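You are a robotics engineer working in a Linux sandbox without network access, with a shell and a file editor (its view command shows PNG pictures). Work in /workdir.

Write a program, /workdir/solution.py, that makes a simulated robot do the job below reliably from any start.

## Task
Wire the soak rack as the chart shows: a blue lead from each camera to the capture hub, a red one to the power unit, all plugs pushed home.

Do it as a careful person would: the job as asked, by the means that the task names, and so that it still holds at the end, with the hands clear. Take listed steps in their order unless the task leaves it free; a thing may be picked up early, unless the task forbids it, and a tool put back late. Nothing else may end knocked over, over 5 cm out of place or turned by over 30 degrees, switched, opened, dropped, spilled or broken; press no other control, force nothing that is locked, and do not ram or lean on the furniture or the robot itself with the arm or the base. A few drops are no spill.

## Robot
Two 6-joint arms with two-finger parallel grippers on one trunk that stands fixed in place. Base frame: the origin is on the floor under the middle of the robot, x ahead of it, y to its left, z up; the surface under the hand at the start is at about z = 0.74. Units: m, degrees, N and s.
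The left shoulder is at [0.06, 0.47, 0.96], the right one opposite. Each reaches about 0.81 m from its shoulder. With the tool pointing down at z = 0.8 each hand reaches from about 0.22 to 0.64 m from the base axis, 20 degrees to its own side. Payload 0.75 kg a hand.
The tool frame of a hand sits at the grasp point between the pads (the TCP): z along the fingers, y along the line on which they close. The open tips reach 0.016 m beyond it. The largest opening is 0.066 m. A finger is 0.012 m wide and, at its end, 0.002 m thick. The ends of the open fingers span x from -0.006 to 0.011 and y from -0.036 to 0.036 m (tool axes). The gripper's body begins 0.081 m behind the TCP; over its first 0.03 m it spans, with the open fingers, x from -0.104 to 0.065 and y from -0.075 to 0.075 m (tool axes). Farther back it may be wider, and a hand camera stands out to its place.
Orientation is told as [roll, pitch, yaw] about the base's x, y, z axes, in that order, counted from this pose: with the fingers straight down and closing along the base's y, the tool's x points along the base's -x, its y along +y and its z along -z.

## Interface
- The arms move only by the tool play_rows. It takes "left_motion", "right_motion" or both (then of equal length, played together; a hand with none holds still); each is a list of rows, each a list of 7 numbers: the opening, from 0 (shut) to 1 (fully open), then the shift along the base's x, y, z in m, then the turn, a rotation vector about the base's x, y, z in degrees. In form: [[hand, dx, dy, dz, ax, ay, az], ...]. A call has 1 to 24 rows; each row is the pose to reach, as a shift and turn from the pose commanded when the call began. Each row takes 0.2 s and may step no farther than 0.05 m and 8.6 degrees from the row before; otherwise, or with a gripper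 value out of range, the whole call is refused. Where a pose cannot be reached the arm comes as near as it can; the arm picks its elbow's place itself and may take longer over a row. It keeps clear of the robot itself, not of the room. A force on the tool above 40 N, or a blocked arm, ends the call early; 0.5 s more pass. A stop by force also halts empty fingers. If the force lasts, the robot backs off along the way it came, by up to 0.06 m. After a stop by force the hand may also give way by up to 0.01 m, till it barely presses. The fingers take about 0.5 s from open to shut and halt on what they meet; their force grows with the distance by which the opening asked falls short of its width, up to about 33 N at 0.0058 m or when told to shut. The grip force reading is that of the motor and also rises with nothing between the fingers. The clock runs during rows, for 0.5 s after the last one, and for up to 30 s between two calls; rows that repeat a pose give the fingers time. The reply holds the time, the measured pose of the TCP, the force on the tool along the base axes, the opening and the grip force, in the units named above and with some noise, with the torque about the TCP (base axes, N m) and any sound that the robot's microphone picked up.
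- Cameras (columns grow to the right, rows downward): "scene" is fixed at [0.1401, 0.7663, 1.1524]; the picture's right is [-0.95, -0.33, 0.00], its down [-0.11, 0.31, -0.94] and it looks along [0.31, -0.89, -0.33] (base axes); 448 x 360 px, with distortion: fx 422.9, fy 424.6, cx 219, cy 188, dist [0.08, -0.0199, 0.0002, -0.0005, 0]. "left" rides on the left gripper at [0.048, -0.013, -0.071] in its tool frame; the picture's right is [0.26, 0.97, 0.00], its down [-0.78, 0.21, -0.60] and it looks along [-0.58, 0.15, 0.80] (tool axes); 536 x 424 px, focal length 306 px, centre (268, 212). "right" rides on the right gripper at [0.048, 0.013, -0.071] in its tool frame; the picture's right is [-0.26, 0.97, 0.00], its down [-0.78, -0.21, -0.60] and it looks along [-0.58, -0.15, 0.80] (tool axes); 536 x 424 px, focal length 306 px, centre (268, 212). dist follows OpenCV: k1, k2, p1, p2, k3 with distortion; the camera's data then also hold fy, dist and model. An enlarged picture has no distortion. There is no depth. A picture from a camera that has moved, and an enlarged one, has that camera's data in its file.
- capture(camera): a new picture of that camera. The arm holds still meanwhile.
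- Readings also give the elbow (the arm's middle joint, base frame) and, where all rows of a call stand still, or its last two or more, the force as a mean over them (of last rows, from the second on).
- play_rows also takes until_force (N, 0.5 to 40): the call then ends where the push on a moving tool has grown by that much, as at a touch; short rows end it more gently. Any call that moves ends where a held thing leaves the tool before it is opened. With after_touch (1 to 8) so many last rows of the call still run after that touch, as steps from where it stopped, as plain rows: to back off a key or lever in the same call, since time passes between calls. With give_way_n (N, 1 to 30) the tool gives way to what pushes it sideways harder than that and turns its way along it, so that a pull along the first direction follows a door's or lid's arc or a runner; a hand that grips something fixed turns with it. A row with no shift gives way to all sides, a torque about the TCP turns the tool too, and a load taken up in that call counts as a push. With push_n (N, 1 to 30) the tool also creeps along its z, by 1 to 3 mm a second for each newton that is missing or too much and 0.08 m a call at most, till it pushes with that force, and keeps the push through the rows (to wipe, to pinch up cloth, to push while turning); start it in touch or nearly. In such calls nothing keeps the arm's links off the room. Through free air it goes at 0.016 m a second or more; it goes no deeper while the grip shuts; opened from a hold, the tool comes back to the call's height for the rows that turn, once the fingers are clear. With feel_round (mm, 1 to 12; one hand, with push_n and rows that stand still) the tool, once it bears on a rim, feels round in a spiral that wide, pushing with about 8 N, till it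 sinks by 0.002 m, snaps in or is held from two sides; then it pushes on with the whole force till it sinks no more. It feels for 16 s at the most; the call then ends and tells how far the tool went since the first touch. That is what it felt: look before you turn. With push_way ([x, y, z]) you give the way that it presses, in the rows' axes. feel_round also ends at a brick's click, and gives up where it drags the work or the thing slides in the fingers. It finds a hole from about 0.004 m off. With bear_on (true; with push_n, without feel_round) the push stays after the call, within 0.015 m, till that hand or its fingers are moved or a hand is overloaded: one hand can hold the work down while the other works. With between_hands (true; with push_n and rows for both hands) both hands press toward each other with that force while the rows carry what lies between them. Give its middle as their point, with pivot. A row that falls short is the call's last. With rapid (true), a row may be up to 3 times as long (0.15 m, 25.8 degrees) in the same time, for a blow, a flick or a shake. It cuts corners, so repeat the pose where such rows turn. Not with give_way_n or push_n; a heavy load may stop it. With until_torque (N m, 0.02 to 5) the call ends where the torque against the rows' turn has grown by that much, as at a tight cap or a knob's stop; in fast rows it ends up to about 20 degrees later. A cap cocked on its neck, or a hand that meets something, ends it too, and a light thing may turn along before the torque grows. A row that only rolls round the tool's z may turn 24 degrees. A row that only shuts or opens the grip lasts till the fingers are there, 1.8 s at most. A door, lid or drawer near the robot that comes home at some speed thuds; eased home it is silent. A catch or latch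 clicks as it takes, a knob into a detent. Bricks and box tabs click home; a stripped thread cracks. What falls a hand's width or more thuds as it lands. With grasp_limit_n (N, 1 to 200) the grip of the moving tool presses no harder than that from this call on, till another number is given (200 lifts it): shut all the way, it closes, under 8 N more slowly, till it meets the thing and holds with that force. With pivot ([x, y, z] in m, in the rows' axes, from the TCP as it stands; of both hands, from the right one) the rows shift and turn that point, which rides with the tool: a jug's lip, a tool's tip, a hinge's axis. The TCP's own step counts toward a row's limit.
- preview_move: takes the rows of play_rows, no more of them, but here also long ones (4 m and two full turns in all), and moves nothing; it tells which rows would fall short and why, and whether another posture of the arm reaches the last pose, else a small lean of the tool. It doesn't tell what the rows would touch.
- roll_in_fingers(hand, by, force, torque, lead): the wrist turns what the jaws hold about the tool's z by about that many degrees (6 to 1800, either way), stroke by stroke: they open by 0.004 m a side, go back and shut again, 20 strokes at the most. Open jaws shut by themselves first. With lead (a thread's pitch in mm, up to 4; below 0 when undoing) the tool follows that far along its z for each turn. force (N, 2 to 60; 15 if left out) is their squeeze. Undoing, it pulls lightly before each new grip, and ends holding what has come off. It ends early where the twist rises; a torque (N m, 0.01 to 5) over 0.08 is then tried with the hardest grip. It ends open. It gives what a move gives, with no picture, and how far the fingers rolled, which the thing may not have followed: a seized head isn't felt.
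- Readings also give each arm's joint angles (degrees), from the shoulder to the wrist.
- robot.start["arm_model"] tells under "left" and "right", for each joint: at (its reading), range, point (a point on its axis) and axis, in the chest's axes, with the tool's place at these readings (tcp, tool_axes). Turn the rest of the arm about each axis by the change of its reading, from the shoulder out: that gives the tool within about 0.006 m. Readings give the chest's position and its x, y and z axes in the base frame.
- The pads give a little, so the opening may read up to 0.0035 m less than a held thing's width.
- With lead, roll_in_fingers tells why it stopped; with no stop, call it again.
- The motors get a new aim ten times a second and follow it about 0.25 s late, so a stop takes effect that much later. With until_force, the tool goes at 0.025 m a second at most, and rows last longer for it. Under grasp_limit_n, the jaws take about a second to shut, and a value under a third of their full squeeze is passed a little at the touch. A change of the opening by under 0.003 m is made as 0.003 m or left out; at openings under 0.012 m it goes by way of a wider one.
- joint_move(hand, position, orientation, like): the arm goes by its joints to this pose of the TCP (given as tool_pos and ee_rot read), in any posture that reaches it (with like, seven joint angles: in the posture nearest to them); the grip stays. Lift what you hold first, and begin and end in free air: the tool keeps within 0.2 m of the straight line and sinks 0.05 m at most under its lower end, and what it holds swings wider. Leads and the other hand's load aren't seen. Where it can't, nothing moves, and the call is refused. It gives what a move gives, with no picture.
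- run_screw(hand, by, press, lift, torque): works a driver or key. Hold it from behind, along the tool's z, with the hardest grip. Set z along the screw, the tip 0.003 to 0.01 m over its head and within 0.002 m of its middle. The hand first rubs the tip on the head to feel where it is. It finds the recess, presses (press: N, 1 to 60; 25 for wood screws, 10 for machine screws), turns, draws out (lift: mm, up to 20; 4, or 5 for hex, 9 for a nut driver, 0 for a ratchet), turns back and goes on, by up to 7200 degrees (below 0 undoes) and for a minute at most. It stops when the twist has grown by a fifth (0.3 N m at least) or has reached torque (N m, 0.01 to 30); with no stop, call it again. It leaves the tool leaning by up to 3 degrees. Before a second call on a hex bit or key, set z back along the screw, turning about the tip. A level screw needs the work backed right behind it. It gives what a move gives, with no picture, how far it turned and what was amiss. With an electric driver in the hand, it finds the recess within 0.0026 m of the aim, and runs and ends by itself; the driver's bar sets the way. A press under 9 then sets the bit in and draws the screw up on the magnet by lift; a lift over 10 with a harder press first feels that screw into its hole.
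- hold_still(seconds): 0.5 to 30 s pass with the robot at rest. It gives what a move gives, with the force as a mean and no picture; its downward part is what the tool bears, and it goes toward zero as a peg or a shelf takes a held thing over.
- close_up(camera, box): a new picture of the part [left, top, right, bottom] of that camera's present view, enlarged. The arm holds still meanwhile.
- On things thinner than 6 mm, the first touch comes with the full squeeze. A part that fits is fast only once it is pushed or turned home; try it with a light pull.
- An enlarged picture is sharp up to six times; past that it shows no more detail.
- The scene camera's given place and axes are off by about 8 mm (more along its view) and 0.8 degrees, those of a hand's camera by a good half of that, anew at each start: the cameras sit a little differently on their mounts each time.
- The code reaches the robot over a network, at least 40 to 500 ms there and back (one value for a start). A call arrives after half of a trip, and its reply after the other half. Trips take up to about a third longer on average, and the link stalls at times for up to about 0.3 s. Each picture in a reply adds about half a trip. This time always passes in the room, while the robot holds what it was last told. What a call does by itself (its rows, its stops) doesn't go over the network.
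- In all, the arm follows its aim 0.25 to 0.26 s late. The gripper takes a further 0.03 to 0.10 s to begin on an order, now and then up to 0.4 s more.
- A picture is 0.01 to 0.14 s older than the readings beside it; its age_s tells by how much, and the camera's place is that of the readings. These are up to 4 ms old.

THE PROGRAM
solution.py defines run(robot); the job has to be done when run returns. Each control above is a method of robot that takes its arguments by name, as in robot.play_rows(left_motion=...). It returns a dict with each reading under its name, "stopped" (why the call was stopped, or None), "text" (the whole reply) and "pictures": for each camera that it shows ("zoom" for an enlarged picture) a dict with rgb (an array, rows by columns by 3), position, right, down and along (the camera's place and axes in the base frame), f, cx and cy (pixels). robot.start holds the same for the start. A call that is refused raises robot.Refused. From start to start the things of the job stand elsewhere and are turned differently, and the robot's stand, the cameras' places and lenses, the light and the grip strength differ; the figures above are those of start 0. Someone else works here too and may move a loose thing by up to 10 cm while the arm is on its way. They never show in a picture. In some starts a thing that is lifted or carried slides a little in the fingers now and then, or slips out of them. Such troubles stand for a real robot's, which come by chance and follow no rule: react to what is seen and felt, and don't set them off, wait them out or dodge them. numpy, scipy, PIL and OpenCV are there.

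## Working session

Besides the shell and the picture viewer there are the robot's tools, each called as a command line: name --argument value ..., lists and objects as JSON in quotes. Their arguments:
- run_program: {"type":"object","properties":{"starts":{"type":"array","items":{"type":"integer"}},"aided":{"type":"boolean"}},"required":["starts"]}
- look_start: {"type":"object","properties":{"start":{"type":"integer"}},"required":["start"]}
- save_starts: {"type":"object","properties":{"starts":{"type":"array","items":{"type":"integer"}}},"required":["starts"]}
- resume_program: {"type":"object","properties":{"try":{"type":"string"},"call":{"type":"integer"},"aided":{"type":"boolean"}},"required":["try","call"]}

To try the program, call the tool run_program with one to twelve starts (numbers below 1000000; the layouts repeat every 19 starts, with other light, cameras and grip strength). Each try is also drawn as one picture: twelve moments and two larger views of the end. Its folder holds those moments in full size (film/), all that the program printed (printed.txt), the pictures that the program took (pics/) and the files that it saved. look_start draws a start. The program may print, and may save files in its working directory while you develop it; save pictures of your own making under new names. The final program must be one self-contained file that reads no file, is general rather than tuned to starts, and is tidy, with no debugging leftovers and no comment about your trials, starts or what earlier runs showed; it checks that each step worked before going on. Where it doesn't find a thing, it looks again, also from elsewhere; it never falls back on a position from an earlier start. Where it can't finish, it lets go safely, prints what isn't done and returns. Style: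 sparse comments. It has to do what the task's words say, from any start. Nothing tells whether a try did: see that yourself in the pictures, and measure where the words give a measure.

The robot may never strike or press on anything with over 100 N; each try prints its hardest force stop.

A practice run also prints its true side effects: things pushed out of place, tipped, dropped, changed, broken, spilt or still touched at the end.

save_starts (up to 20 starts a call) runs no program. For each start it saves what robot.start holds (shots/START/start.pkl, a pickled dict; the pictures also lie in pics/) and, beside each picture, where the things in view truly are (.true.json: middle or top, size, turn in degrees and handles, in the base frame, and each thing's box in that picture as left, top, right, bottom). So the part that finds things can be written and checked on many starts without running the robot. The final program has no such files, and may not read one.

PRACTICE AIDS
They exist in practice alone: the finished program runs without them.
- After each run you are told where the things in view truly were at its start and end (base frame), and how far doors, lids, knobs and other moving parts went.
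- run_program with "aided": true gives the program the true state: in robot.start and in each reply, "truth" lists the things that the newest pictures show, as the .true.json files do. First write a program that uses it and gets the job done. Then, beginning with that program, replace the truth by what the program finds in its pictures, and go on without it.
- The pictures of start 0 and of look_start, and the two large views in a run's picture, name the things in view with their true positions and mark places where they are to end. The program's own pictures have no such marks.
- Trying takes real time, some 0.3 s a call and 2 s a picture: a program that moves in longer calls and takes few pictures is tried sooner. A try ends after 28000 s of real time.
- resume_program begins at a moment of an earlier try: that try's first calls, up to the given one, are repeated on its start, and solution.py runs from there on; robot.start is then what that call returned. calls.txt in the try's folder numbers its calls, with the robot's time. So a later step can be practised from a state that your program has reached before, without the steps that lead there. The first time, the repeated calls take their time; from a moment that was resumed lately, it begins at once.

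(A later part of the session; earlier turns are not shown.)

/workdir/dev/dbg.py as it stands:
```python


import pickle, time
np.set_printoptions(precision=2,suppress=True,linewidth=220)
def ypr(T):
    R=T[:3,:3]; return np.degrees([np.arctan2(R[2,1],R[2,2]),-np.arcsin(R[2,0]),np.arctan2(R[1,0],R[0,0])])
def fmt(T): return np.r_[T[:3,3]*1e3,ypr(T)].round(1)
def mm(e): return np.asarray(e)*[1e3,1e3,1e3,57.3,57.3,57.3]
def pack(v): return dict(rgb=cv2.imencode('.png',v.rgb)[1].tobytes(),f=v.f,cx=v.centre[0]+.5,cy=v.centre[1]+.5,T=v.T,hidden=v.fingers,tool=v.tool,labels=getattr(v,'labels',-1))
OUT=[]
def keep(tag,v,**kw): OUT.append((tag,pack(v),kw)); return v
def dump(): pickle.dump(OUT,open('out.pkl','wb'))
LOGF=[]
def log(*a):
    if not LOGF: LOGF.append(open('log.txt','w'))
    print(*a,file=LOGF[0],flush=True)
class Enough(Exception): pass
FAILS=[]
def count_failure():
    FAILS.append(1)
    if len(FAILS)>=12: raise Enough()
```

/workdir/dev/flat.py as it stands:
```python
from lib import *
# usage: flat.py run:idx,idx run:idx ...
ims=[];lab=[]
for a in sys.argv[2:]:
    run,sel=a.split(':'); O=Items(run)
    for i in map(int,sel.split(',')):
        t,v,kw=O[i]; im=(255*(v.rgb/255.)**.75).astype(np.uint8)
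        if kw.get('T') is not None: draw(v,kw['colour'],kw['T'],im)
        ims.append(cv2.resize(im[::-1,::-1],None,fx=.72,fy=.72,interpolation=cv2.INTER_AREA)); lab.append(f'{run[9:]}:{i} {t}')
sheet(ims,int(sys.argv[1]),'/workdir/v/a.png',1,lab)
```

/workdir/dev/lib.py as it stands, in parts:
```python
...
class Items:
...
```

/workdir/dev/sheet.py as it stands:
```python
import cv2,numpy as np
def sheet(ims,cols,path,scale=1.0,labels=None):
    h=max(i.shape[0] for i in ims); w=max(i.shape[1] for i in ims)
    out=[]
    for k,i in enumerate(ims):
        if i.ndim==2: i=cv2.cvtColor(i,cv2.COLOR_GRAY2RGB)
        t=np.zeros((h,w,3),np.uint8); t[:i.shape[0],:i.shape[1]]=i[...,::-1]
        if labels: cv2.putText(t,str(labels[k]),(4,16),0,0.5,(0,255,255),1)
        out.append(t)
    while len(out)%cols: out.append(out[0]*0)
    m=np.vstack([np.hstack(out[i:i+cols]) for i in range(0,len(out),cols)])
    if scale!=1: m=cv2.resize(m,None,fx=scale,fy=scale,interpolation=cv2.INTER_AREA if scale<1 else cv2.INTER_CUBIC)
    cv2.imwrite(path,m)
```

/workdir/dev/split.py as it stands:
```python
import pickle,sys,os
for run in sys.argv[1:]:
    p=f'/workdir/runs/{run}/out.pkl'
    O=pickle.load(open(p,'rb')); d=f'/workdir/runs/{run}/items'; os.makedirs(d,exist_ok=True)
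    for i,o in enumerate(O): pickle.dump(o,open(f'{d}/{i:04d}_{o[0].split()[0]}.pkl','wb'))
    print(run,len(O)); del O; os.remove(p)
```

run_program --starts '[44,45,46,47,48,49,50,51,52,53,54,55]'

```text
start 44: the program ran to its end; ended at 1718 s after 1038 calls; force stops 2, the hardest at 40 N; side effects: none; picture: runs/031_start44/film.png
truly, at the start (base frame, m): data lead middle [0.388, 0.276, 0.744]; data plug middle [0.493, 0.328, 0.745], turned -74.0 degrees; data plug middle [0.504, 0.281, 0.745], turned -76.0 degrees; data lead middle [0.359, 0.248, 0.742]; data plug middle [0.47, 0.212, 0.745], turned -117.0 degrees; data plug middle [0.445, 0.171, 0.745], turned -115.0 degrees; data lead middle [0.297, 0.057, 0.743]; data plug middle [0.4, 0.113, 0.745], turned -73.0 degrees; data plug middle [0.412, 0.066, 0.745], turned -71.0 degrees; data lead middle [0.367, 0.025, 0.744]; data plug middle [0.484, 0.047, 0.745], turned -91.0 degrees; data plug middle [0.478, 0.0, 0.745], turned -96.0 degrees; power lead middle [0.36, -0.046, 0.745]; power plug middle [0.473, -0.067, 0.746], turned -112.0 degrees; power plug middle [0.457, -0.112, 0.746], turned -113.0 degrees; power lead middle [0.273, -0.163, 0.742]
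truly, at the end (base frame, m): data lead middle [0.408, 0.109, 0.756]; data plug middle [0.519, 0.163, 0.772], turned -90.0 degrees; data plug middle [0.519, 0.062, 0.772], turned -90.0 degrees; data lead middle [0.426, 0.115, 0.755]; data plug middle [0.519, 0.231, 0.772], turned -90.0 degrees; data plug middle [0.519, -0.008, 0.772], turned -90.0 degrees; data lead middle [0.439, 0.06, 0.752]; data plug middle [0.519, 0.197, 0.772], turned -90.0 degrees; data plug middle [0.519, -0.078, 0.772], turned -90.0 degrees; data lead middle [0.464, 0.001, 0.757]; data plug middle [0.519, 0.129, 0.772], turned -90.0 degrees; power lead middle [0.457, -0.098, 0.76]; power plug middle [0.519, 0.028, 0.772], turned -89.0 degrees; power lead middle [0.433, -0.18, 0.755]; power plug middle [0.519, -0.042, 0.772], turned -90.0 degrees; power plug middle [0.519, -0.317, 0.771], turned -91.0 degrees
All the plugs are home.

start 45: the program ran to its end; ended at 2063 s after 1122 calls; force stops 1, the hardest at 40 N; side effects: none; picture: runs/031_start45/film.png
truly, at the start (base frame, m): data lead middle [0.297, 0.265, 0.743]; data plug middle [0.379, 0.349, 0.745], turned -56.0 degrees; data plug middle [0.405, 0.307, 0.745], turned -55.0 degrees; data lead middle [0.368, 0.238, 0.743]; data plug middle [0.484, 0.247, 0.745], turned -99.0 degrees; data plug middle [0.477, 0.199, 0.745], turned -99.0 degrees; data lead middle [0.357, 0.139, 0.742]; data plug middle [0.473, 0.149, 0.745], turned -97.0 degrees; data plug middle [0.467, 0.101, 0.745], turned -97.0 degrees; data lead middle [0.323, 0.034, 0.742]; data plug middle [0.438, 0.055, 0.745], turned -92.0 degrees; data plug middle [0.436, 0.007, 0.745], turned -92.0 degrees; power lead middle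 [0.349, -0.091, 0.742]; power plug middle [0.449, -0.031, 0.746], turned -71.0 degrees; power plug middle [0.464, -0.076, 0.746], turned -76.0 degrees; power lead middle [0.324, -0.134, 0.743]
truly, at the end (base frame, m): data lead middle [0.408, 0.16, 0.754]; data plug middle [0.519, 0.213, 0.772], turned -90.0 degrees; data plug middle [0.519, 0.112, 0.772], turned -90.0 degrees; data lead middle [0.424, 0.159, 0.756]; data plug middle [0.519, 0.281, 0.772], turned -90.0 degrees; data plug middle [0.519, 0.042, 0.772], turned -90.0 degrees; data lead middle [0.435, 0.111, 0.756]; data plug middle [0.519, 0.247, 0.772], turned -90.0 degrees; data plug middle [0.519, -0.028, 0.772], turned -90.0 degrees; data lead middle [0.435, 0.04, 0.754]; data plug middle [0.519, 0.179, 0.772], turned -90.0 degrees; power lead middle [0.434, -0.06, 0.754]; power plug middle [0.519, 0.078, 0.772], turned -90.0 degrees; power lead middle [0.433, -0.13, 0.756]; power plug middle [0.519, 0.008, 0.772], turned -89.0 degrees; power lead middle [0.424, -0.181, 0.756]
All the plugs are home.

start 46: the program ran to its end; ended at 2830 s after 1731 calls; force stops 1, the hardest at 40 N; side effects: soak lead7 is still touched; picture: runs/031_start46/film.png
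truly, at the start (base frame, m): data lead middle [0.338, 0.394, 0.742]; data plug middle [0.453, 0.372, 0.745], turned -113.0 degrees; data plug middle [0.434, 0.328, 0.745], turned -113.0 degrees; data lead middle [0.36, 0.221, 0.742]; data plug middle [0.469, 0.261, 0.745], turned -82.0 degrees; data plug middle [0.476, 0.213, 0.745], turned -82.0 degrees; data lead middle [0.355, 0.148, 0.742]; data plug middle [0.47, 0.167, 0.745], turned -93.0 degrees; data plug middle [0.468, 0.119, 0.745], turned -93.0 degrees; data lead middle [0.321, 0.075, 0.742]; data plug middle [0.437, 0.08, 0.745], turned -99.0 degrees; data plug middle [0.429, 0.033, 0.745], turned -99.0 degrees; power lead middle [0.353, -0.101, 0.742]; power plug middle [0.451, -0.038, 0.746], turned -73.0 degrees; power plug middle [0.468, -0.082, 0.746], turned -70.0 degrees; power lead middle [0.342, -0.121, 0.745]
truly, at the end (base frame, m): data lead middle [0.408, 0.159, 0.756]; data plug middle [0.519, 0.213, 0.772], turned -90.0 degrees; data plug middle [0.519, 0.112, 0.772], turned -90.0 degrees; data lead middle [0.424, 0.163, 0.755]; data plug middle [0.519, 0.281, 0.772], turned -90.0 degrees; data plug middle [0.519, 0.042, 0.772], turned -90.0 degrees; data lead middle [0.436, 0.114, 0.756]; data plug middle [0.519, 0.247, 0.772], turned -90.0 degrees; data plug middle [0.519, -0.028, 0.772], turned -90.0 degrees; data lead middle [0.435, 0.041, 0.754]; data plug middle [0.519, 0.179, 0.772], turned -90.0 degrees; data plug middle [0.519, -0.098, 0.772], turned -91.0 degrees; power lead middle [0.435, -0.06, 0.753]; power plug middle [0.519, 0.078, 0.772], turned -90.0 degrees; power lead middle [0.434, -0.13, 0.756]; power plug middle [0.519, 0.008, 0.772], turned -90.0 degrees
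Trouble with the red plug for camera D: it sits badly in the fingers
While letting go: the right arm stopped in row 1 (right hand): the force on the tool passed its limit at 40 N (the readings are from after the stop); the commanded pose is now the measured one
Trouble with the red plug for camera D: it was not found
Trouble with the red plug for camera D: it is no longer where it was
Trouble with the red plug for camera D: it is no longer where it was
Trouble with the red plug for camera D: it is no longer where it was
Trouble with the red plug for camera D: it is no longer where it was
Trouble with the red plug for power unit port 2: it was not found
Trouble with the red plug for power unit port 2: it was not found
Trouble with the red plug for power unit port 2: it was not found
Trouble with the red plug for power unit port 2: it was not found
Trouble with the red plug for power unit port 2: it was not found
Trouble with the red plug for power unit port 2: it was not found
enough
Not done: red plug for power unit port 4, red plug for camera C, red plug for camera D, red plug for power unit port 2

start 47: the program ran to its end; ended at 1943 s after 1159 calls; force stops 0; side effects: none; picture: runs/031_start47/film.png
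truly, at the start (base frame, m): data lead middle [0.331, 0.314, 0.742]; data plug middle [0.438, 0.36, 0.745], turned -79.0 degrees; data plug middle [0.447, 0.313, 0.745], turned -79.0 degrees; data lead middle [0.363, 0.228, 0.742]; data plug middle [0.471, 0.269, 0.745], turned -81.0 degrees; data plug middle [0.479, 0.221, 0.745], turned -81.0 degrees; data lead middle [0.349, 0.134, 0.742]; data plug middle [0.46, 0.168, 0.745], turned -85.0 degrees; data plug middle [0.464, 0.12, 0.745], turned -85.0 degrees; data lead middle [0.37, 0.009, 0.743]; data plug middle [0.467, 0.075, 0.745], turned -66.0 degrees; data plug middle [0.484, 0.03, 0.745], turned -69.0 degrees; power lead middle [0.374, -0.062, 0.743]; power plug middle [0.489, -0.049, 0.746], turned -90.0 degrees; power plug middle [0.487, -0.097, 0.746], turned -97.0 degrees; power lead middle [0.329, -0.192, 0.742]
truly, at the end (base frame, m): data lead middle [0.408, 0.159, 0.756]; data plug middle [0.519, 0.213, 0.772], turned -90.0 degrees; data plug middle [0.519, 0.112, 0.772], turned -90.0 degrees; data lead middle [0.424, 0.163, 0.756]; data plug middle [0.519, 0.281, 0.772], turned -90.0 degrees; data plug middle [0.519, 0.042, 0.772], turned -90.0 degrees; data lead middle [0.436, 0.112, 0.756]; data plug middle [0.519, 0.247, 0.772], turned -90.0 degrees; data plug middle [0.519, -0.028, 0.772], turned -90.0 degrees; data lead middle [0.439, 0.043, 0.753]; data plug middle [0.519, 0.179, 0.772], turned -90.0 degrees; data plug middle [0.519, -0.098, 0.772], turned -90.0 degrees; power lead middle [0.466, -0.064, 0.762]; power plug middle [0.519, 0.078, 0.772], turned -90.0 degrees; power plug middle [0.519, -0.198, 0.772], turned 89.0 degrees; power lead middle [0.433, -0.129, 0.755]
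All the plugs are home.

start 48: the program ran to its end; ended at 2354 s after 1567 calls; force stops 0; side effects: none; picture: runs/031_start48/film.png
truly, at the start (base frame, m): data lead middle [0.301, 0.379, 0.742]; data plug middle [0.416, 0.399, 0.745], turned -92.0 degrees; data plug middle [0.414, 0.351, 0.745], turned -92.0 degrees; data lead middle [0.273, 0.205, 0.742]; data plug middle [0.363, 0.279, 0.745], turned -63.0 degrees; data plug middle [0.385, 0.236, 0.745], turned -63.0 degrees; data lead middle [0.37, 0.202, 0.745]; data plug middle [0.485, 0.199, 0.745], turned -105.0 degrees; data plug middle [0.473, 0.152, 0.745], turned -105.0 degrees; data lead middle [0.371, 0.079, 0.742]; data plug middle [0.479, 0.097, 0.745], turned -81.0 degrees; data plug middle [0.487, 0.05, 0.745], turned -81.0 degrees; power lead middle [0.309, 0.034, 0.742]; power plug middle [0.42, 0.044, 0.746], turned -96.0 degrees; power plug middle [0.423, -0.002, 0.746], turned -99.0 degrees; power lead middle [0.325, -0.026, 0.744]
truly, at the end (base frame, m): data lead middle [0.45, 0.254, 0.801]; data plug middle [0.519, 0.263, 0.772], turned -90.0 degrees; data plug middle [0.519, 0.162, 0.772], turned -90.0 degrees; data lead middle [0.44, 0.204, 0.772]; data plug middle [0.519, 0.092, 0.772], turned 90.0 degrees; data plug middle [0.519, 0.331, 0.772], turned -90.0 degrees; data lead middle [0.433, 0.159, 0.759]; data plug middle [0.519, 0.297, 0.772], turned -90.0 degrees; data plug middle [0.519, 0.022, 0.772], turned -90.0 degrees; data lead middle [0.435, 0.098, 0.754]; data plug middle [0.519, 0.229, 0.771], turned -90.0 degrees; data plug middle [0.519, -0.048, 0.772], turned -90.0 degrees; power lead middle [0.434, -0.009, 0.753]; power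 plug middle [0.519, 0.128, 0.772], turned -89.0 degrees; power plug middle [0.519, -0.149, 0.772], turned -90.0 degrees; power lead middle [0.435, -0.082, 0.756]
Trouble with the blue plug for hub port 1: the fingers closed to 1 mm
Trouble with the blue plug for hub port 2: the fingers closed to 2 mm
Trouble with the blue plug for hub port 2: the fingers closed to 1 mm
All the plugs are home.

start 49: the program ran to its end; ended at 1848 s after 1224 calls; force stops 2, the hardest at 40 N; side effects: none; picture: runs/031_start49/film.png
truly, at the start (base frame, m): data lead middle [0.39, 0.381, 0.742]; data plug middle [0.506, 0.371, 0.745], turned -107.0 degrees; data plug middle [0.492, 0.325, 0.745], turned -107.0 degrees; data lead middle [0.288, 0.169, 0.743]; data plug middle [0.385, 0.237, 0.745], turned -68.0 degrees; data plug middle [0.4, 0.191, 0.745], turned -70.0 degrees; data lead middle [0.33, 0.117, 0.743]; data plug middle [0.442, 0.147, 0.745], turned -87.0 degrees; data plug middle [0.445, 0.099, 0.745], turned -88.0 degrees; data lead middle [0.37, 0.043, 0.743]; data plug middle [0.486, 0.061, 0.745], turned -94.0 degrees; data plug middle [0.481, 0.013, 0.745], turned -94.0 degrees; power lead middle [0.369, -0.014, 0.743]; power plug middle [0.482, -0.027, 0.746], turned -102.0 degrees; power plug middle [0.472, -0.073, 0.746], turned -109.0 degrees; power lead middle [0.361, -0.178, 0.742]
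truly, at the end (base frame, m): data lead middle [0.408, 0.16, 0.756]; data plug middle [0.519, 0.213, 0.772], turned -90.0 degrees; data plug middle [0.519, 0.112, 0.772], turned -90.0 degrees; data lead middle [0.424, 0.163, 0.756]; data plug middle [0.519, 0.281, 0.772], turned -90.0 degrees; data plug middle [0.519, 0.042, 0.772], turned -90.0 degrees; data lead middle [0.434, 0.114, 0.753]; data plug middle [0.519, 0.247, 0.771], turned -90.0 degrees; data plug middle [0.519, -0.027, 0.772], turned -90.0 degrees; data lead middle [0.449, 0.034, 0.753]; data plug middle [0.519, 0.179, 0.772], turned -90.0 degrees; data plug middle [0.519, -0.098, 0.772], turned -90.0 degrees; power lead middle [0.485, -0.037, 0.761]; power plug middle [0.519, -0.199, 0.772], turned 89.0 degrees; power plug middle [0.519, 0.078, 0.772], turned -90.0 degrees; power lead middle [0.434, -0.127, 0.755]
Trouble with the blue plug for hub port 2: it sits badly in the fingers
Trouble with the red plug for camera D: it is not right home
All the plugs are home.

start 50: the program ran to its end; ended at 1577 s after 1054 calls; force stops 1, the hardest at 40 N; side effects: none; picture: runs/031_start50/film.png
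truly, at the start (base frame, m): data lead middle [0.323, 0.335, 0.743]; data plug middle [0.432, 0.375, 0.745], turned -82.0 degrees; data plug middle [0.44, 0.328, 0.745], turned -82.0 degrees; data lead middle [0.295, 0.289, 0.743]; data plug middle [0.407, 0.245, 0.745], turned -116.0 degrees; data plug middle [0.375, 0.211, 0.745], turned -125.0 degrees; data lead middle [0.339, 0.187, 0.742]; data plug middle [0.447, 0.144, 0.745], turned -123.0 degrees; data plug middle [0.421, 0.104, 0.745], turned -123.0 degrees; data lead middle [0.339, 0.047, 0.742]; data plug middle [0.455, 0.057, 0.745], turned -97.0 degrees; data plug middle [0.449, 0.009, 0.745], turned -97.0 degrees; power lead middle [0.355, -0.024, 0.742]; power plug middle [0.472, -0.031, 0.746], turned -105.0 degrees; power plug middle [0.459, -0.077, 0.746], turned -105.0 degrees; power lead middle [0.319, -0.21, 0.742]
truly, at the end (base frame, m): data lead middle [0.418, 0.175, 0.761]; data plug middle [0.519, 0.213, 0.772], turned -90.0 degrees; data plug middle [0.519, 0.112, 0.772], turned -90.0 degrees; data lead middle [0.439, 0.152, 0.76]; data plug middle [0.519, 0.281, 0.772], turned -90.0 degrees; data plug middle [0.519, 0.042, 0.772], turned -90.0 degrees; data lead middle [0.436, 0.112, 0.755]; data plug middle [0.519, 0.247, 0.772], turned -90.0 degrees; data plug middle [0.519, -0.028, 0.772], turned -90.0 degrees; data lead middle [0.435, 0.04, 0.753]; data plug middle [0.519, 0.179, 0.772], turned -90.0 degrees; data plug middle [0.519, -0.098, 0.772], turned -90.0 degrees; power lead middle [0.434, -0.061, 0.754]; power plug middle [0.519, 0.078, 0.772], turned -89.0 degrees; power plug middle [0.519, -0.199, 0.772], turned -90.0 degrees; power lead middle [0.433, -0.129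, 0.756]
All the plugs are home.

start 51: the program ran to its end; ended at 2346 s after 1239 calls; force stops 2, the hardest at 50 N; side effects: none; picture: runs/031_start51/film.png
truly, at the start (base frame, m): data lead middle [0.336, 0.365, 0.742]; data plug middle [0.449, 0.388, 0.745], turned -87.0 degrees; data plug middle [0.451, 0.34, 0.745], turned -93.0 degrees; data lead middle [0.363, 0.289, 0.742]; data plug middle [0.474, 0.26, 0.745], turned -115.0 degrees; data plug middle [0.456, 0.216, 0.745], turned -117.0 degrees; data lead middle [0.273, 0.048, 0.742]; data plug middle [0.382, 0.089, 0.745], turned -82.0 degrees; data plug middle [0.389, 0.041, 0.745], turned -82.0 degrees; data lead middle [0.349, 0.026, 0.743]; data plug middle [0.461, 0.044, 0.745], turned -92.0 degrees; data plug middle [0.46, -0.004, 0.745], turned -92.0 degrees; power lead middle [0.364, -0.051, 0.742]; power plug middle [0.48, -0.042, 0.746], turned -98.0 degrees; power plug middle [0.474, -0.09, 0.746], turned -98.0 degrees; power lead middle [0.355, -0.125, 0.742]
truly, at the end (base frame, m): data lead middle [0.408, 0.159, 0.756]; data plug middle [0.519, 0.213, 0.772], turned -90.0 degrees; data plug middle [0.519, 0.112, 0.772], turned -90.0 degrees; data lead middle [0.424, 0.162, 0.755]; data plug middle [0.519, 0.281, 0.772], turned -90.0 degrees; data plug middle [0.519, 0.042, 0.772], turned -90.0 degrees; data lead middle [0.447, 0.107, 0.758]; data plug middle [0.519, 0.247, 0.772], turned -90.0 degrees; data plug middle [0.519, -0.028, 0.772], turned -90.0 degrees; data lead middle [0.435, 0.041, 0.754]; data plug middle [0.519, 0.179, 0.772], turned -90.0 degrees; power lead middle [0.434, -0.064, 0.755]; power plug middle [0.519, 0.078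, 0.772], turned -89.0 degrees; power plug middle [0.519, -0.199, 0.772], turned -90.0 degrees; power lead middle [0.433, -0.129, 0.756]; power plug middle [0.519, 0.008, 0.772], turned -90.0 degrees
Trouble with the blue plug for camera C: it lies out of reach
Trouble with the blue plug for camera C: it lies out of reach
Trouble with the blue plug for camera C: it could not be made out in the fingers
Trouble with the blue plug for camera C: it sits badly in the fingers
Trouble with the blue plug for hub port 1: the left arm stopped in row 2 (left hand): the force on the tool passed its limit at 50 N (the readings are from after the stop); the commanded pose is now the measured one
Trouble with the red plug for power unit port 4: it sits badly in the fingers
All the plugs are home.

start 52: the program ran to its end; ended at 2230 s after 1167 calls; force stops 1, the hardest at 40 N; side effects: none; picture: runs/031_start52/film.png
truly, at the start (base frame, m): data lead middle [0.379, 0.209, 0.742]; data plug middle [0.492, 0.236, 0.745], turned -88.0 degrees; data plug middle [0.493, 0.188, 0.745], turned -88.0 degrees; data lead middle [0.31, 0.084, 0.742]; data plug middle [0.388, 0.167, 0.745], turned -67.0 degrees; data plug middle [0.42, 0.128, 0.745], turned -59.0 degrees; data lead middle [0.309, 0.056, 0.745]; data plug middle [0.427, 0.07, 0.745], turned -96.0 degrees; data plug middle [0.417, 0.022, 0.745], turned -93.0 degrees; data lead middle [0.335, -0.049, 0.742]; data plug middle [0.446, -0.014, 0.745], turned -84.0 degrees; data plug middle [0.45, -0.062, 0.745], turned -84.0 degrees; power lead middle [0.373, -0.123, 0.742]; power plug middle [0.488, -0.136, 0.746], turned -108.0 degrees; power plug middle [0.473, -0.182, 0.746], turned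 -108.0 degrees; power lead middle [0.263, -0.199, 0.742]
truly, at the end (base frame, m): data lead middle [0.408, 0.059, 0.756]; data plug middle [0.519, 0.113, 0.772], turned -90.0 degrees; data plug middle [0.519, 0.012, 0.772], turned -90.0 degrees; data lead middle [0.424, 0.063, 0.756]; data plug middle [0.519, 0.181, 0.772], turned -90.0 degrees; data plug middle [0.519, -0.058, 0.772], turned -90.0 degrees; data lead middle [0.434, 0.009, 0.755]; data plug middle [0.519, 0.147, 0.772], turned -90.0 degrees; data plug middle [0.519, -0.128, 0.772], turned -90.0 degrees; data lead middle [0.435, -0.059, 0.754]; data plug middle [0.519, 0.079, 0.772], turned -90.0 degrees; power lead middle [0.442, -0.163, 0.756]; power plug middle [0.519, -0.022, 0.772], turned -90.0 degrees; power lead middle [0.433, -0.228, 0.756]; power plug middle [0.519, -0.092, 0.772], turned -90.0 degrees; power plug middle [0.519, -0.367, 0.772], turned -90.0 degrees
All the plugs are home.

start 53: the program ran to its end; ended at 2433 s after 1262 calls; force stops 0; side effects: none; picture: runs/031_start53/film.png
truly, at the start (base frame, m): data lead middle [0.316, 0.289, 0.742]; data plug middle [0.421, 0.34, 0.745], turned -74.0 degrees; data plug middle [0.431, 0.294, 0.745], turned -83.0 degrees; data lead middle [0.3, 0.239, 0.743]; data plug middle [0.416, 0.241, 0.745], turned -99.0 degrees; data plug middle [0.408, 0.193, 0.745], turned -98.0 degrees; data lead middle [0.349, 0.153, 0.742]; data plug middle [0.466, 0.152, 0.745], turned -102.0 degrees; data plug middle [0.455, 0.105, 0.745], turned -102.0 degrees; data lead middle [0.335, 0.008, 0.742]; data plug middle [0.439, 0.061, 0.745], turned -75.0 degrees; data plug middle [0.451, 0.014, 0.745],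 turned -75.0 degrees; power lead middle [0.32, -0.101, 0.742]; power plug middle [0.413, -0.034, 0.746], turned -66.0 degrees; power plug middle [0.435, -0.076, 0.746], turned -66.0 degrees; power lead middle [0.315, -0.15, 0.744]
truly, at the end (base frame, m): data lead middle [0.408, 0.16, 0.756]; data plug middle [0.519, 0.214, 0.772], turned -92.0 degrees; data plug middle [0.519, 0.112, 0.772], turned -90.0 degrees; data lead middle [0.426, 0.166, 0.756]; data plug middle [0.519, 0.281, 0.772], turned -90.0 degrees; data plug middle [0.519, 0.043, 0.773], turned -92.0 degrees; data lead middle [0.435, 0.111, 0.756]; data plug middle [0.519, 0.247, 0.772], turned -90.0 degrees; data plug middle [0.519, -0.028, 0.772], turned -90.0 degrees; data lead middle [0.435, 0.04, 0.753]; data plug middle [0.519, 0.179, 0.772], turned -90.0 degrees; data plug middle [0.519, -0.098, 0.772], turned -90.0 degrees; power lead middle [0.434, -0.061, 0.755]; power plug middle [0.519, 0.078, 0.772], turned -91.0 degrees; power plug middle [0.519, -0.199, 0.772], turned -91.0 degrees; power lead middle [0.433, -0.129, 0.756]
Trouble with the blue plug for camera B: it is not right home
Trouble with the blue plug for camera B: it lies out of reach
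Trouble with the blue plug for camera B: it is no longer where it was
Trouble with the blue plug for camera A: it is not right home
All the plugs are home.

start 54: the program ran to its end; ended at 1579 s after 1009 calls; force stops 0; side effects: none; picture: runs/031_start54/film.png
truly, at the start (base frame, m): data lead middle [0.366, 0.392, 0.742]; data plug middle [0.482, 0.39, 0.745], turned -103.0 degrees; data plug middle [0.472, 0.344, 0.745], turned -103.0 degrees; data lead middle [0.309, 0.214, 0.742]; data plug middle [0.412, 0.268, 0.745], turned -74.0 degrees; data plug middle [0.425, 0.222, 0.745], turned -74.0 degrees; data lead middle [0.341, 0.143, 0.742]; data plug middle [0.451, 0.181, 0.745], turned -83.0 degrees; data plug middle [0.457, 0.133, 0.745], turned -83.0 degrees; data lead middle [0.309, 0.027, 0.742]; data plug middle [0.422, 0.057, 0.745], turned -87.0 degrees; data plug middle [0.424, 0.009, 0.745], turned -87.0 degrees; power lead middle [0.359, -0.067, 0.742]; power plug middle [0.471, -0.035, 0.746], turned -86.0 degrees; power plug middle [0.475, -0.083, 0.746], turned -86.0 degrees; power lead middle [0.289, -0.162, 0.742]
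truly, at the end (base frame, m): data lead middle [0.408, 0.16, 0.756]; data plug middle [0.519, 0.213, 0.772], turned -90.0 degrees; data plug middle [0.519, 0.112, 0.772], turned -90.0 degrees; data lead middle [0.424, 0.162, 0.756]; data plug middle [0.519, 0.281, 0.772], turned -90.0 degrees; data plug middle [0.519, 0.042, 0.772], turned -90.0 degrees; data lead middle [0.434, 0.111, 0.756]; data plug middle [0.519, 0.247, 0.772], turned -90.0 degrees; data plug middle [0.519, -0.028, 0.772], turned -90.0 degrees; data lead middle [0.436, 0.042, 0.755]; data plug middle [0.519, 0.179, 0.772], turned -90.0 degrees; data plug middle [0.519, -0.098, 0.772], turned -90.0 degrees; power lead middle [0.435, -0.059, 0.753]; power plug middle [0.519, 0.078, 0.772], turned -90.0 degrees; power plug middle [0.519, -0.199, 0.772], turned -90.0 degrees; power lead middle [0.433, -0.129, 0.755]
All the plugs are home.

start 55: the program ran to its end; ended at 2136 s after 1151 calls; force stops 1, the hardest at 40 N; side effects: none; picture: runs/031_start55/film.png
truly, at the start (base frame, m): data lead middle [0.362, 0.377, 0.742]; data plug middle [0.477, 0.357, 0.745], turned -112.0 degrees; data plug middle [0.459, 0.313, 0.745], turned -112.0 degrees; data lead middle [0.273, 0.139, 0.742]; data plug middle [0.38, 0.184, 0.745], turned -79.0 degrees; data plug middle [0.389, 0.137, 0.745], turned -79.0 degrees; data lead middle [0.368, 0.164, 0.743]; data plug middle [0.483, 0.179, 0.745], turned -98.0 degrees; data plug middle [0.476, 0.132, 0.745], turned -98.0 degrees; data lead middle [0.31, 0.041, 0.742]; data plug middle [0.425, 0.064, 0.745], turned -91.0 degrees; data plug middle [0.424, 0.016, 0.745], turned -91.0 degrees; power lead middle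 [0.333, -0.024, 0.742]; power plug middle [0.45, -0.026, 0.746], turned -103.0 degrees; power plug middle [0.439, -0.073, 0.746], turned -103.0 degrees; power lead middle [0.333, -0.13, 0.742]
truly, at the end (base frame, m): data lead middle [0.408, 0.16, 0.756]; data plug middle [0.519, 0.213, 0.772], turned -90.0 degrees; data plug middle [0.519, 0.112, 0.772], turned -90.0 degrees; data lead middle [0.436, 0.112, 0.756]; data plug middle [0.519, 0.247, 0.772], turned -90.0 degrees; data plug middle [0.519, -0.028, 0.772], turned -90.0 degrees; data lead middle [0.424, 0.166, 0.759]; data plug middle [0.519, 0.042, 0.772], turned 90.0 degrees; data plug middle [0.519, 0.281, 0.772], turned 90.0 degrees; data lead middle [0.435, 0.04, 0.754]; data plug middle [0.519, 0.179, 0.772], turned -90.0 degrees; data plug middle [0.519, -0.098, 0.772], turned -90.0 degrees; power lead middle [0.434, -0.06, 0.754]; power plug middle [0.519, 0.078, 0.772], turned -90.0 degrees; power plug middle [0.519, -0.199, 0.772], turned -90.0 degrees; power lead middle [0.434, -0.129, 0.756]
All the plugs are home.
```

```bash
cd /workdir/dev; python3 split.py 031_start46 031_start48 031_start49 031_start51 031_start53 2>&1 | tail -3; sed -n '/== red plug for camera D/,$p' ../runs/031_start46/log.txt | cut -c1-190 | head -90
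```

```text
031_start49 236
031_start51 226
031_start53 238
== red plug for camera D [-167.  -310.2    5.9   -0.2   -0.4    4.5] t 1462.9 pic 167
  leaning [-196.1 -319.8    8.     0.    -0.     0. ] 0.0 0.0
  close [-167.  -310.2    5.9   -0.2   -0.4    4.5] 0.0 False
  moved red plug for camera D [-167.  -310.2    5.9   -0.2   -0.4    4.5] [-144.6 -251.9    6.     0.    -0.1  -84.3] 0.67
  close [-144.8 -246.8    5.6    1.5   14.3  -75.9] 0.87 True
  room -0.1 -0.8 0
  plan ('right', np.float64(-7.7199485318061445))
  grip -23 26 -0.1
  hover [-0.8  0.3 -0.3 -2.6  9.5  1.8] 0.85
  at [ 0.51  0.59  1.31 -0.03 -0.12 -0.04] 0.0
  closed 0.0106
  held [ -6.4  -0.5 -10.1   0.   25.    0.1] 0.58 labels 0 play [0. 0. 0. 0. 0. 0.] tip in plug [-16.39   0.47  -2.73]
  FAILED it sits badly in the fingers
       ['heard: pop, thud']
      STOP stopped in row 1 (right hand): the force on the tool passed its limit  [-187.1 -160.    20.8 -165.4   45.7 -169.7] [-4.7, -4.7, 2.5]
      anchor right [-0.22  1.59 -0.32  0.27  0.14 -0.2 ] None
  home [-0.7  0.2 -0.   0.   0.  -3.9] 0.15
  home [ 0.7 -0.1 -0.1  0.3 -0.1 -0. ] 0.72
  home [ 0.7 -0.1 -0.1  0.4 -0.1 -0.4] 0.85
  home [ 0.1  0.1 -0.1 -0.3  0.  -1. ] 0.99
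  home [-2.9 -0.5  0.1 -0.1 -0.1  3.3] 1.0
  home [ 0.3 -0.2 -0.1  0.4  0.2  0.1] 0.99
  home [ 0.8  0.3  0.1 -0.1 -0.1  0.1] 0.99
  home [ 0.4  0.2 -0.1 -0.1  0.2 -0.1] 1.0
  home [ 0.8 -0.1  0.   0.  -0.1  0.2] 0.98
  home [ 0.4  0.1 -0.4 -0.2  0.1 -0.2] 0.99
  home [ 0.3  0.  -0.4  0.  -0.1 -0.1] 0.99
  home [ 0.3  0.1 -0.4 -0.4 -0.1 -0.1] 0.98
  home [ 0.3 -0.2 -0.4 -0.2 -0.1 -0.1] 0.99
  home [ 0.3 -0.2 -0.4  0.1 -0.1 -0.1] 0.98
== red plug for camera D [-160.7 -162.9    6.     0.    -0.    -1.9] t 1604.7 pic 199
  leaning [-180.  -181.7   10.5    1.7   42.3   98.1] 0.33 0.13
  close [-155.7 -162.5    6.    -0.     0.1  -14.8] 0.13 False
  moved red plug for camera D [-160.7 -162.9    6.     0.    -0.    -1.9] [-158.2 -200.4    6.1   -0.    -0.4  -66.7] 0.66
  moved red plug for power unit port 2 [-167.1 -351.     5.8   -0.1    0.   -38.1] [-193.2 -367.2    5.9    0.1    0.1   70.6] 1.0
  leaning [-133.  -213.2   14.9    9.6   56.5  -10.9] 0.36 0.0
  close [-158.2 -200.4    6.1   -0.    -0.4  -66.7] 0.0 False
  moved red plug for camera D [-158.2 -200.4    6.1   -0.    -0.4  -66.7] [-120.1 -164.5    6.1   -0.1   -0.5  -43.7] 0.66
  leaning [-140.1 -181.8   18.2   -3.9   51.    97.5] 0.45 0.27
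  close [-138.4 -144.     6.     1.     0.9  127.2] 0.27 False
  moved red plug for camera D [-120.1 -164.5    6.1   -0.1   -0.5  -43.7] [ -77.2 -233.9    6.     0.1    0.   130.1] 0.66
  leaning [ -69.2 -256.4   11.8   -0.4    6.2  141.3] 0.22 0.3
  close [ -81.9 -232.7    2.7    0.9    1.6  135.5] 0.3 False
  moved red plug for camera D [ -77.2 -233.9    6.     0.1    0.   130.1] [ -34.  -269.7    6.1   -0.    -0.6  -66.2] 0.69
  leaning [ -16.3 -278.6   23.5  -10.    39.9  -26. ] 0.53 0.07
  close [ -46.4 -243.6    5.9    0.1    1.4  119.3] 0.07 False
  moved red plug for camera D [ -34.  -269.7    6.1   -0.    -0.6  -66.2] [   5.6 -269.5    6.    -0.1    0.1   -2.5] 0.71
  moved red plug for camera D [   5.6 -269.5    6.    -0.1    0.1   -2.5] [  -2.2 -286.8    6.    -0.1    0.2   -3. ] 0.75
  leaning [  12.9 -356.3   11.8   12.6   32.5  -64.4] 0.51 0.4
  close [ -25.2 -285.2    8.1    1.2    0.6  175.4] 0.4 True
  moved red plug for camera D [  -2.2 -286.8    6.    -0.1    0.2   -3. ] [   5.6 -269.5    6.    -0.1    0.1   -2.5] 0.71
  leaning [  -4.8 -318.6   11.7  -21.8   60.1  -65.8] 0.5 0.23
  close [ -25.9 -266.7    6.1    0.4   -0.6  179.9] 0.23 False
  moved red plug for camera D [   5.6 -269.5    6.    -0.1    0.1   -2.5] [-209.6 -382.6    5.8    0.    -0.3  143.5] 0.97
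  leaning [-208.  -402.8   34.5   -8.    73.3   29.1] 1.0 0.0
  close [-209.6 -382.6    5.8    0.    -0.3  143.5] 0.0 False
  moved red plug for power unit port 2 [-210.8 -387.3    5.3   -0.     1.9  -91.3] [-235.5 -326.6    5.8   -0.1   -0.2  156.8] 1.0
  leaning [-196.6 -407.1   35.4   10.1   74.4   68.5] 1.0 0.0
  close [-209.6 -382.6    5.8    0.    -0.3  143.5] 0.0 False
  FAILED it was not found
== red plug for camera D [-209.6 -382.6    5.8    0.    -0.3  143.5] t 1745.0 pic 241
  leaning [-187.  -402.3   35.2  -30.2   74.4  109.1] 0.99 0.02
  close [-209.8 -383.3    9.8    0.    -0.4  141.4] 0.02 False
  moved red plug for camera D [-209.6 -382.6    5.8    0.    -0.3  143.5] [-224.3 -327.6    6.    -0.     0.2  128.3] 1.0
  leaning [-227.6 -353.3   32.    18.5   72.9   36.7] 0.67 0.07
  close [-202.8 -352.8    7.1    0.8   -3.3  -52.7] 0.07 False
  leaning [-215.6 -355.6   19.4   -2.2   -7.8  106.2] 0.41 0.08
  close [-201.3 -354.5    7.1   -1.1   -2.9  -47.3] 0.08 False
  leaning [-201.7 -350.1   18.6  -10.8   60.2  129.8] 0.34 0.03
  close [-223.5 -326.3   10.    -0.1    0.3  129.1] 0.03 False
  leaning [-230.7 -354.7   22.9  -24.9   73.5   47.9] 0.58 0.08
  close [-208.1 -349.     6.9    0.5   -3.   -52.7] 0.08 False
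  moved red plug for camera D [-224.3 -327.6    6.    -0.     0.2  128.3] [-195.  -476.2    5.6    0.     0.8 -108.2] 1.0
  moved red plug for power unit port 2 [-222.4 -330.9    5.6    0.     1.  -106.3] [-187.2 -272.2    5.9    0.     0.8   84.4] 0.84
  moved red plug for camera D [-195.  -476.2    5.6    0.     0.8 -108.2] [-184.1 -462.     6.    -0.1    1.2  122.3] 0.75
  close [-182.6 -459.7    9.    -2.     9.3  115.3] 0.93 True
  room -0.4 -0.1 0
  plan ('right', np.float64(-12.717190449849031))
  grip -12 26 -0.4
  hover [ 1.2 -1.7  0.  -2.6 -1.4 -3.1] 0.06
  FAILED it is no longer where it was
== red plug for camera D [-182.6 -459.7    9.    -2.     9.3  115.3] t 1874.3 pic 278
  moved red plug for camera D [-182.6 -459.7    9.    -2.     9.3  115.3] [-204.9 -493.5    5.6   -0.1   -0.7 -160. ] 0.94
  close [-205.  -493.6    4.7   -3.1   -1.  -160.2] 1.0 True
  room -1.0 1.4 1
  plan None
  relay right -20 0 0 False [-171. -360.    6.    0.   -0.    0.]
  grip -15 26 -1.0
  hover [-0.4 -5.2  5.7 -0.4 -5.9 -4.7] 0.41
  FAILED it is no longer where it was
```

View /workdir/runs/031_start46/film.png

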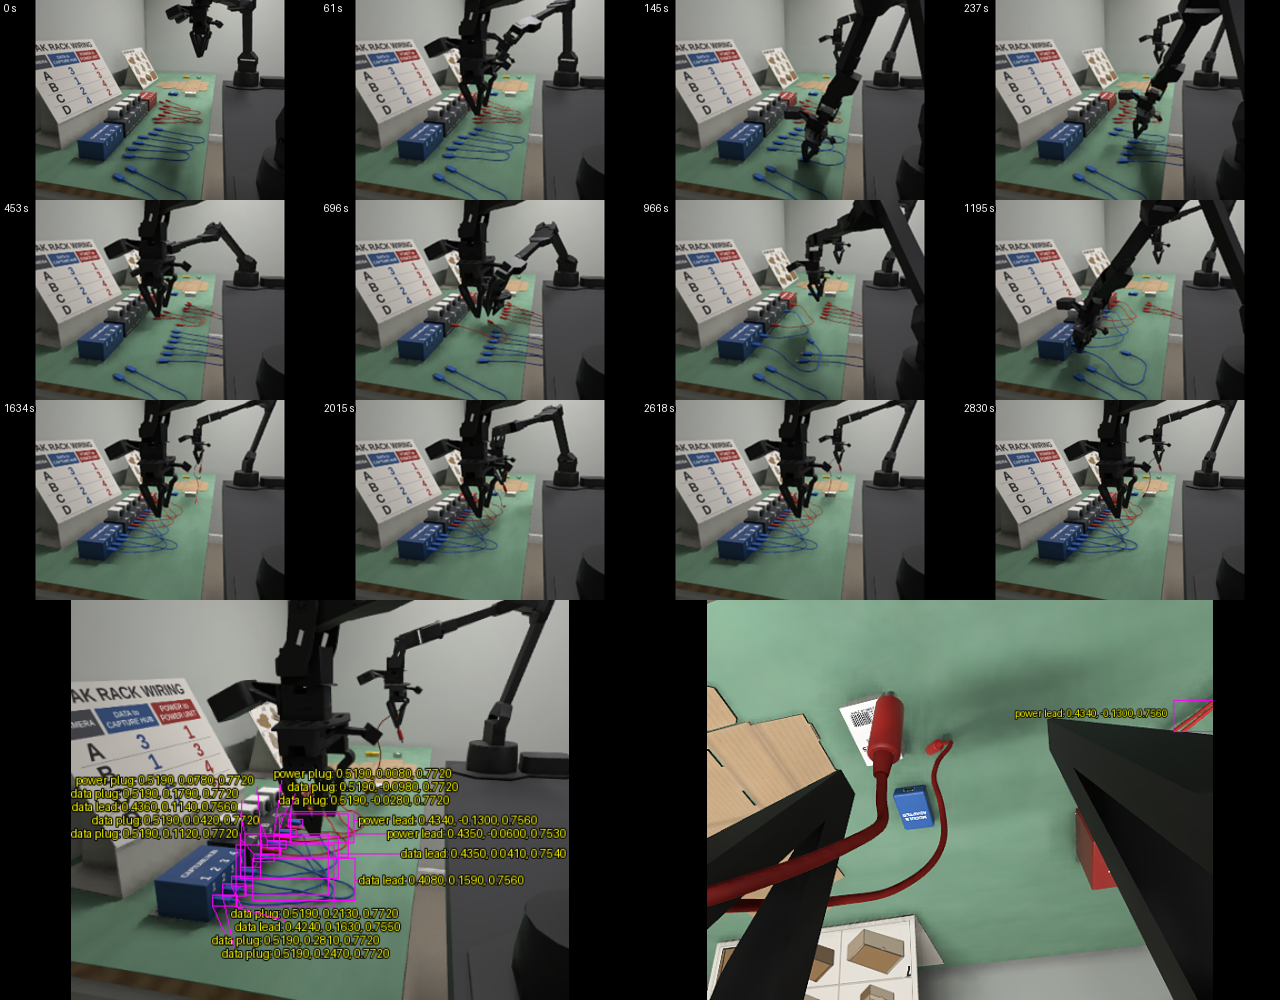

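```bash
cd /workdir/dev && python3 - <<'E'
from lib import *
O=Items('031_start46'); print([(i,O.tags[i]) for i in range(165,215)])
E
python3 flat.py 4 031_start46:167,181,182,183,184,185,186,199,200,201,203,206
```

```text
[(165, 'held'), (166, 'home'), (167, 'over'), (168, 'close'), (169, 'survey'), (170, 'survey'), (171, 'survey'), (172, 'survey'), (173, 'survey'), (174, 'survey'), (175, 'survey'), (176, 'survey'), (177, 'survey'), (178, 'survey'), (179, 'survey'), (180, 'survey'), (181, 'over'), (182, 'close'), (183, 'hover'), (184, 'held'), (185, 'home'), (186, 'home'), (187, 'home'), (188, 'home'), (189, 'home'), (190, 'home'), (191, 'home'), (192, 'home'), (193, 'home'), (194, 'home'), (195, 'home'), (196, 'home'), (197, 'home'), (198, 'home'), (199, 'over'), (200, 'close'), (201, 'survey'), (202, 'survey'), (203, 'survey'), (204, 'survey'), (205, 'survey'), (206, 'survey'), (207, 'survey'), (208, 'survey'), (209, 'survey'), (210, 'survey'), (211, 'survey'), (212, 'survey'), (213, 'over'), (214, 'close')]
```

View /workdir/v/a.png

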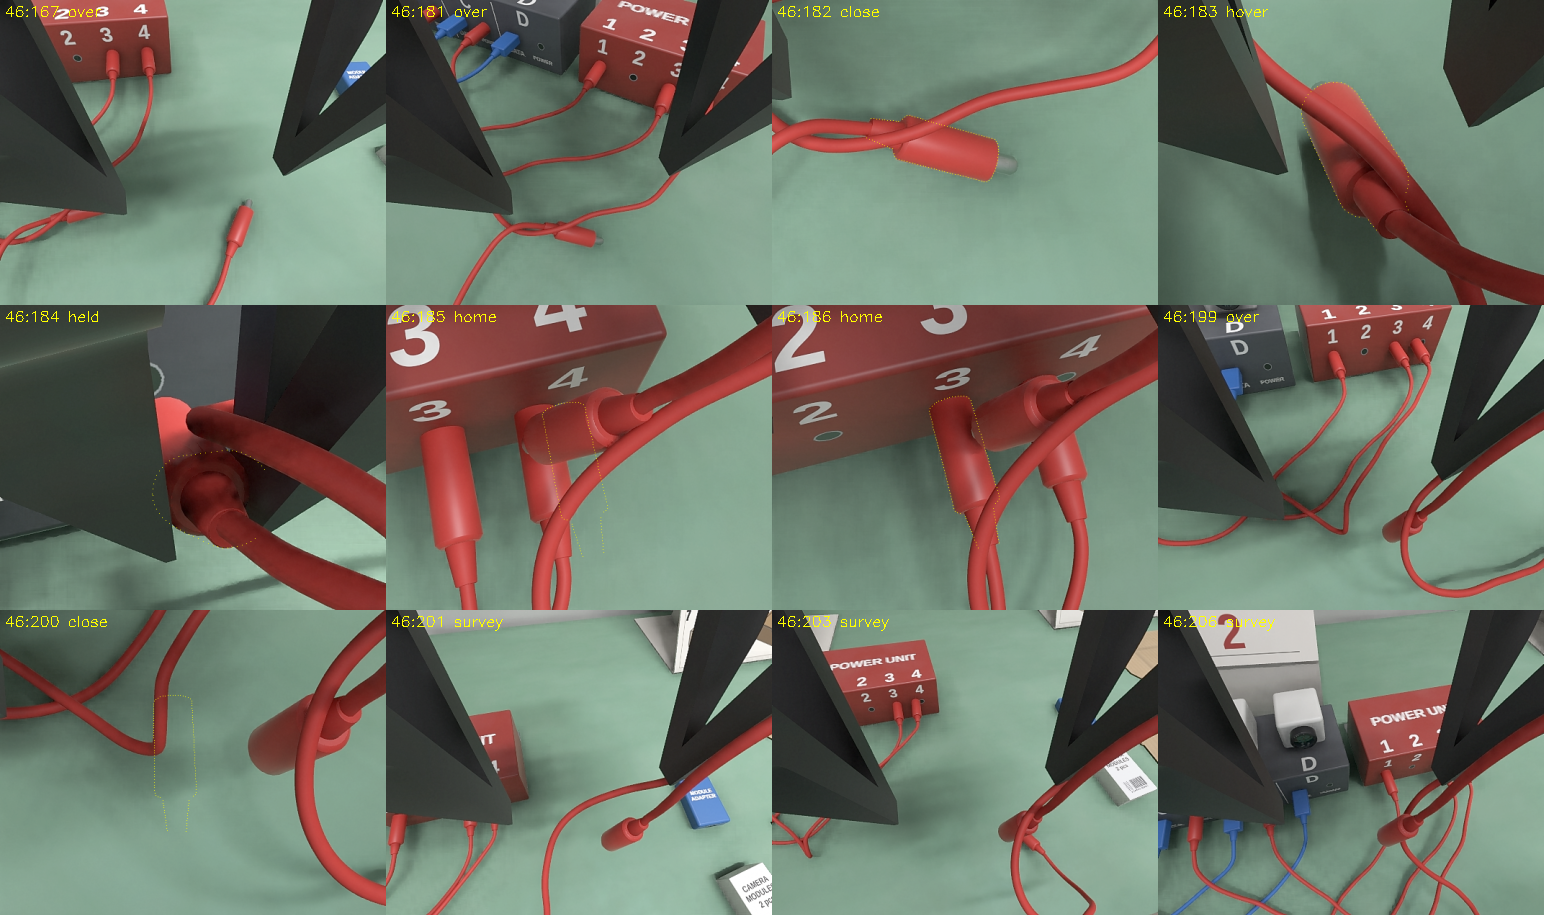

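```bash
cd /workdir/dev && sed -n '/== red plug for power unit port 4/,/== red plug for camera D/p' ../runs/031_start46/log.txt | grep -vE "step|push|slack|heard" | cut -c1-170; python3 flat.py 4 031_start46:147,149,152,153,154,155,156,157,174,175,176,177; cd ../runs; for r in 028_* 031_*; do echo $r $(awk '/^== (red|blue)/{f=1; cur=$0} f&&/moved/{n++} f&&/FAILED/{m++} f&&/relay/{k++} END{print "moved",n+0,"failed",m+0,"relay",k+0}' $r/log.txt); done
```

```text
== red plug for power unit port 4 [-163.4 -249.4    5.5   -0.5    0.4   -5.2] t 1266.2 pic 147
  close [-163.5 -249.9    5.7    2.     0.    -4.5] 0.98 True
  room 19.5 26.8 0
  plan ('right', np.float64(-17.970338983428572))
  grip -14 26 19.5
  hover [-0.1  0.2  0.6  0.8  1.9 -0.4] 1.0
  at [ 0.09 -0.47 -0.06 -0.13  0.05 -0.04] 0.0
  closed 0.0106
  held [ 0.1  1.  -0.8 -0.   0.6 -0.2] 0.95 labels 1 play [ 0.01 -0.   -0.    0.   -0.01 -0.  ] tip in plug [-14.26  -1.07  -2.83]
  lined [26.51 -0.85  0.44  0.09 -0.75  0.01] 14
  home [ 0.4 -0.   0.2  0.  -0.3 -0.5] 0.94
== red plug for camera C [-169.5 -208.4    5.5    0.4    0.2   -9.5] t 1314.0 pic 152
  close [-160.1 -196.3    5.    -0.6    0.    -4.5] 1.0 True
  room 20.6 6.5 0
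  plan ('right', np.float64(-21.986226176776274))
  grip -14 26 20.6
  hover [-0.7  0.2  1.3 -4.3  0.2 -0. ] 1.0
  at [-0.32 -1.58 -0.47 -0.23  0.15 -0.34] 0.0
  closed 0.0106
  held [ 0.   1.1  0.7 -0.  -0.8  0.2] 0.95 labels 0 play [0. 0. 0. 0. 0. 0.] tip in plug [-13.84  -1.    -3.26]
  lined [25.99 -1.38 -0.82 -0.05  0.74 -0.29] 13
  home [ 0.7  0.1  0.2  0.1 -0.2 -0.3] 1.0
== blue plug for camera A [-85.2 332.3   4.6  -0.4   0.8 -22.3] t 1360.4 pic 157
  close [-85.3 332.1   3.7  -0.6   0.1 -22.7] 0.98 True
  room 21.0 30.8 0
  plan ('left', np.float64(-14.916335363272834))
  grip -14 30 21.0
  hover [-0.4 -0.1  1.4 -0.   1.   0.1] 1.0
  at [ 0.51 -0.36  0.36 -0.13  0.16 -0.  ] 0.0
  closed 0.0149
  held [-0.1 -0.6  0.3  0.1 -1.1  0.3] 0.99 labels 1 play [ 0.   -0.01 -0.01 -0.01 -0.01 -0.  ] tip in plug [-14.56   0.69  -3.54]
  lined [26.94  1.16 -1.24  0.06  1.25 -0.37] 14
  home [ 0.3 -0.   0.  -0.4  0.  -0.2] 0.99
== blue plug for hub port 3 [-66.6 376.6   4.1   1.9  -0.  -22.7] t 1411.4 pic 162
  close [-64.1 384.4   5.    0.6  -1.4  46.6] 0.98 True
  room 21.5 1.7014117173470118e+38 0
  plan ('left', np.float64(-23.40069950112273))
  grip -14 30 21.5
  hover [-0.3 -0.2 -0.1 -0.4  2.4 -0.4] 1.0
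  at [ 1.26 -0.39  0.01 -0.07 -0.28 -0.33] 0.0
  closed 0.0149
  held [ 1.1 -0.6  0.1 -0.1 -1.2  0.2] 1.0 labels 3 play [ 0.   -0.   -0.   -0.02  0.01 -0.01] tip in plug [-15.78   0.69  -2.13]
  lined [25.37  1.62  0.97  0.09  1.07 -0.25] 14
  home [ 0.4  0.1 -0.1 -0.4  0.3 -0.1] 0.98
== red plug for camera D [-167.  -310.2    5.9   -0.2   -0.4    4.5] t 1462.9 pic 167
028_start103 moved 1 failed 0 relay 2
028_start24 moved 0 failed 0 relay 3
028_start32 moved 1 failed 1 relay 4
028_start35 moved 0 failed 0 relay 2
028_start36 moved 3 failed 1 relay 4
028_start37 moved 4 failed 0 relay 3
028_start38 moved 1 failed 0 relay 2
028_start39 moved 2 failed 0 relay 2
028_start40 moved 5 failed 0 relay 3
028_start41 moved 3 failed 1 relay 1
028_start42 moved 8 failed 4 relay 12
028_start43 moved 1 failed 0 relay 3
031_start44 moved 3 failed 0 relay 2
031_start45 moved 2 failed 0 relay 1
031_start46 moved 73 failed 12 relay 5
031_start47 moved 7 failed 0 relay 4
031_start48 moved 8 failed 3 relay 5
031_start49 moved 4 failed 2 relay 1
031_start50 moved 3 failed 0 relay 1
031_start51 moved 1 failed 6 relay 3
031_start52 moved 0 failed 0 relay 2
031_start53 moved 0 failed 4 relay 4
031_start54 moved 0 failed 0 relay 2
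031_start55 moved 6 failed 0 relay 2
```

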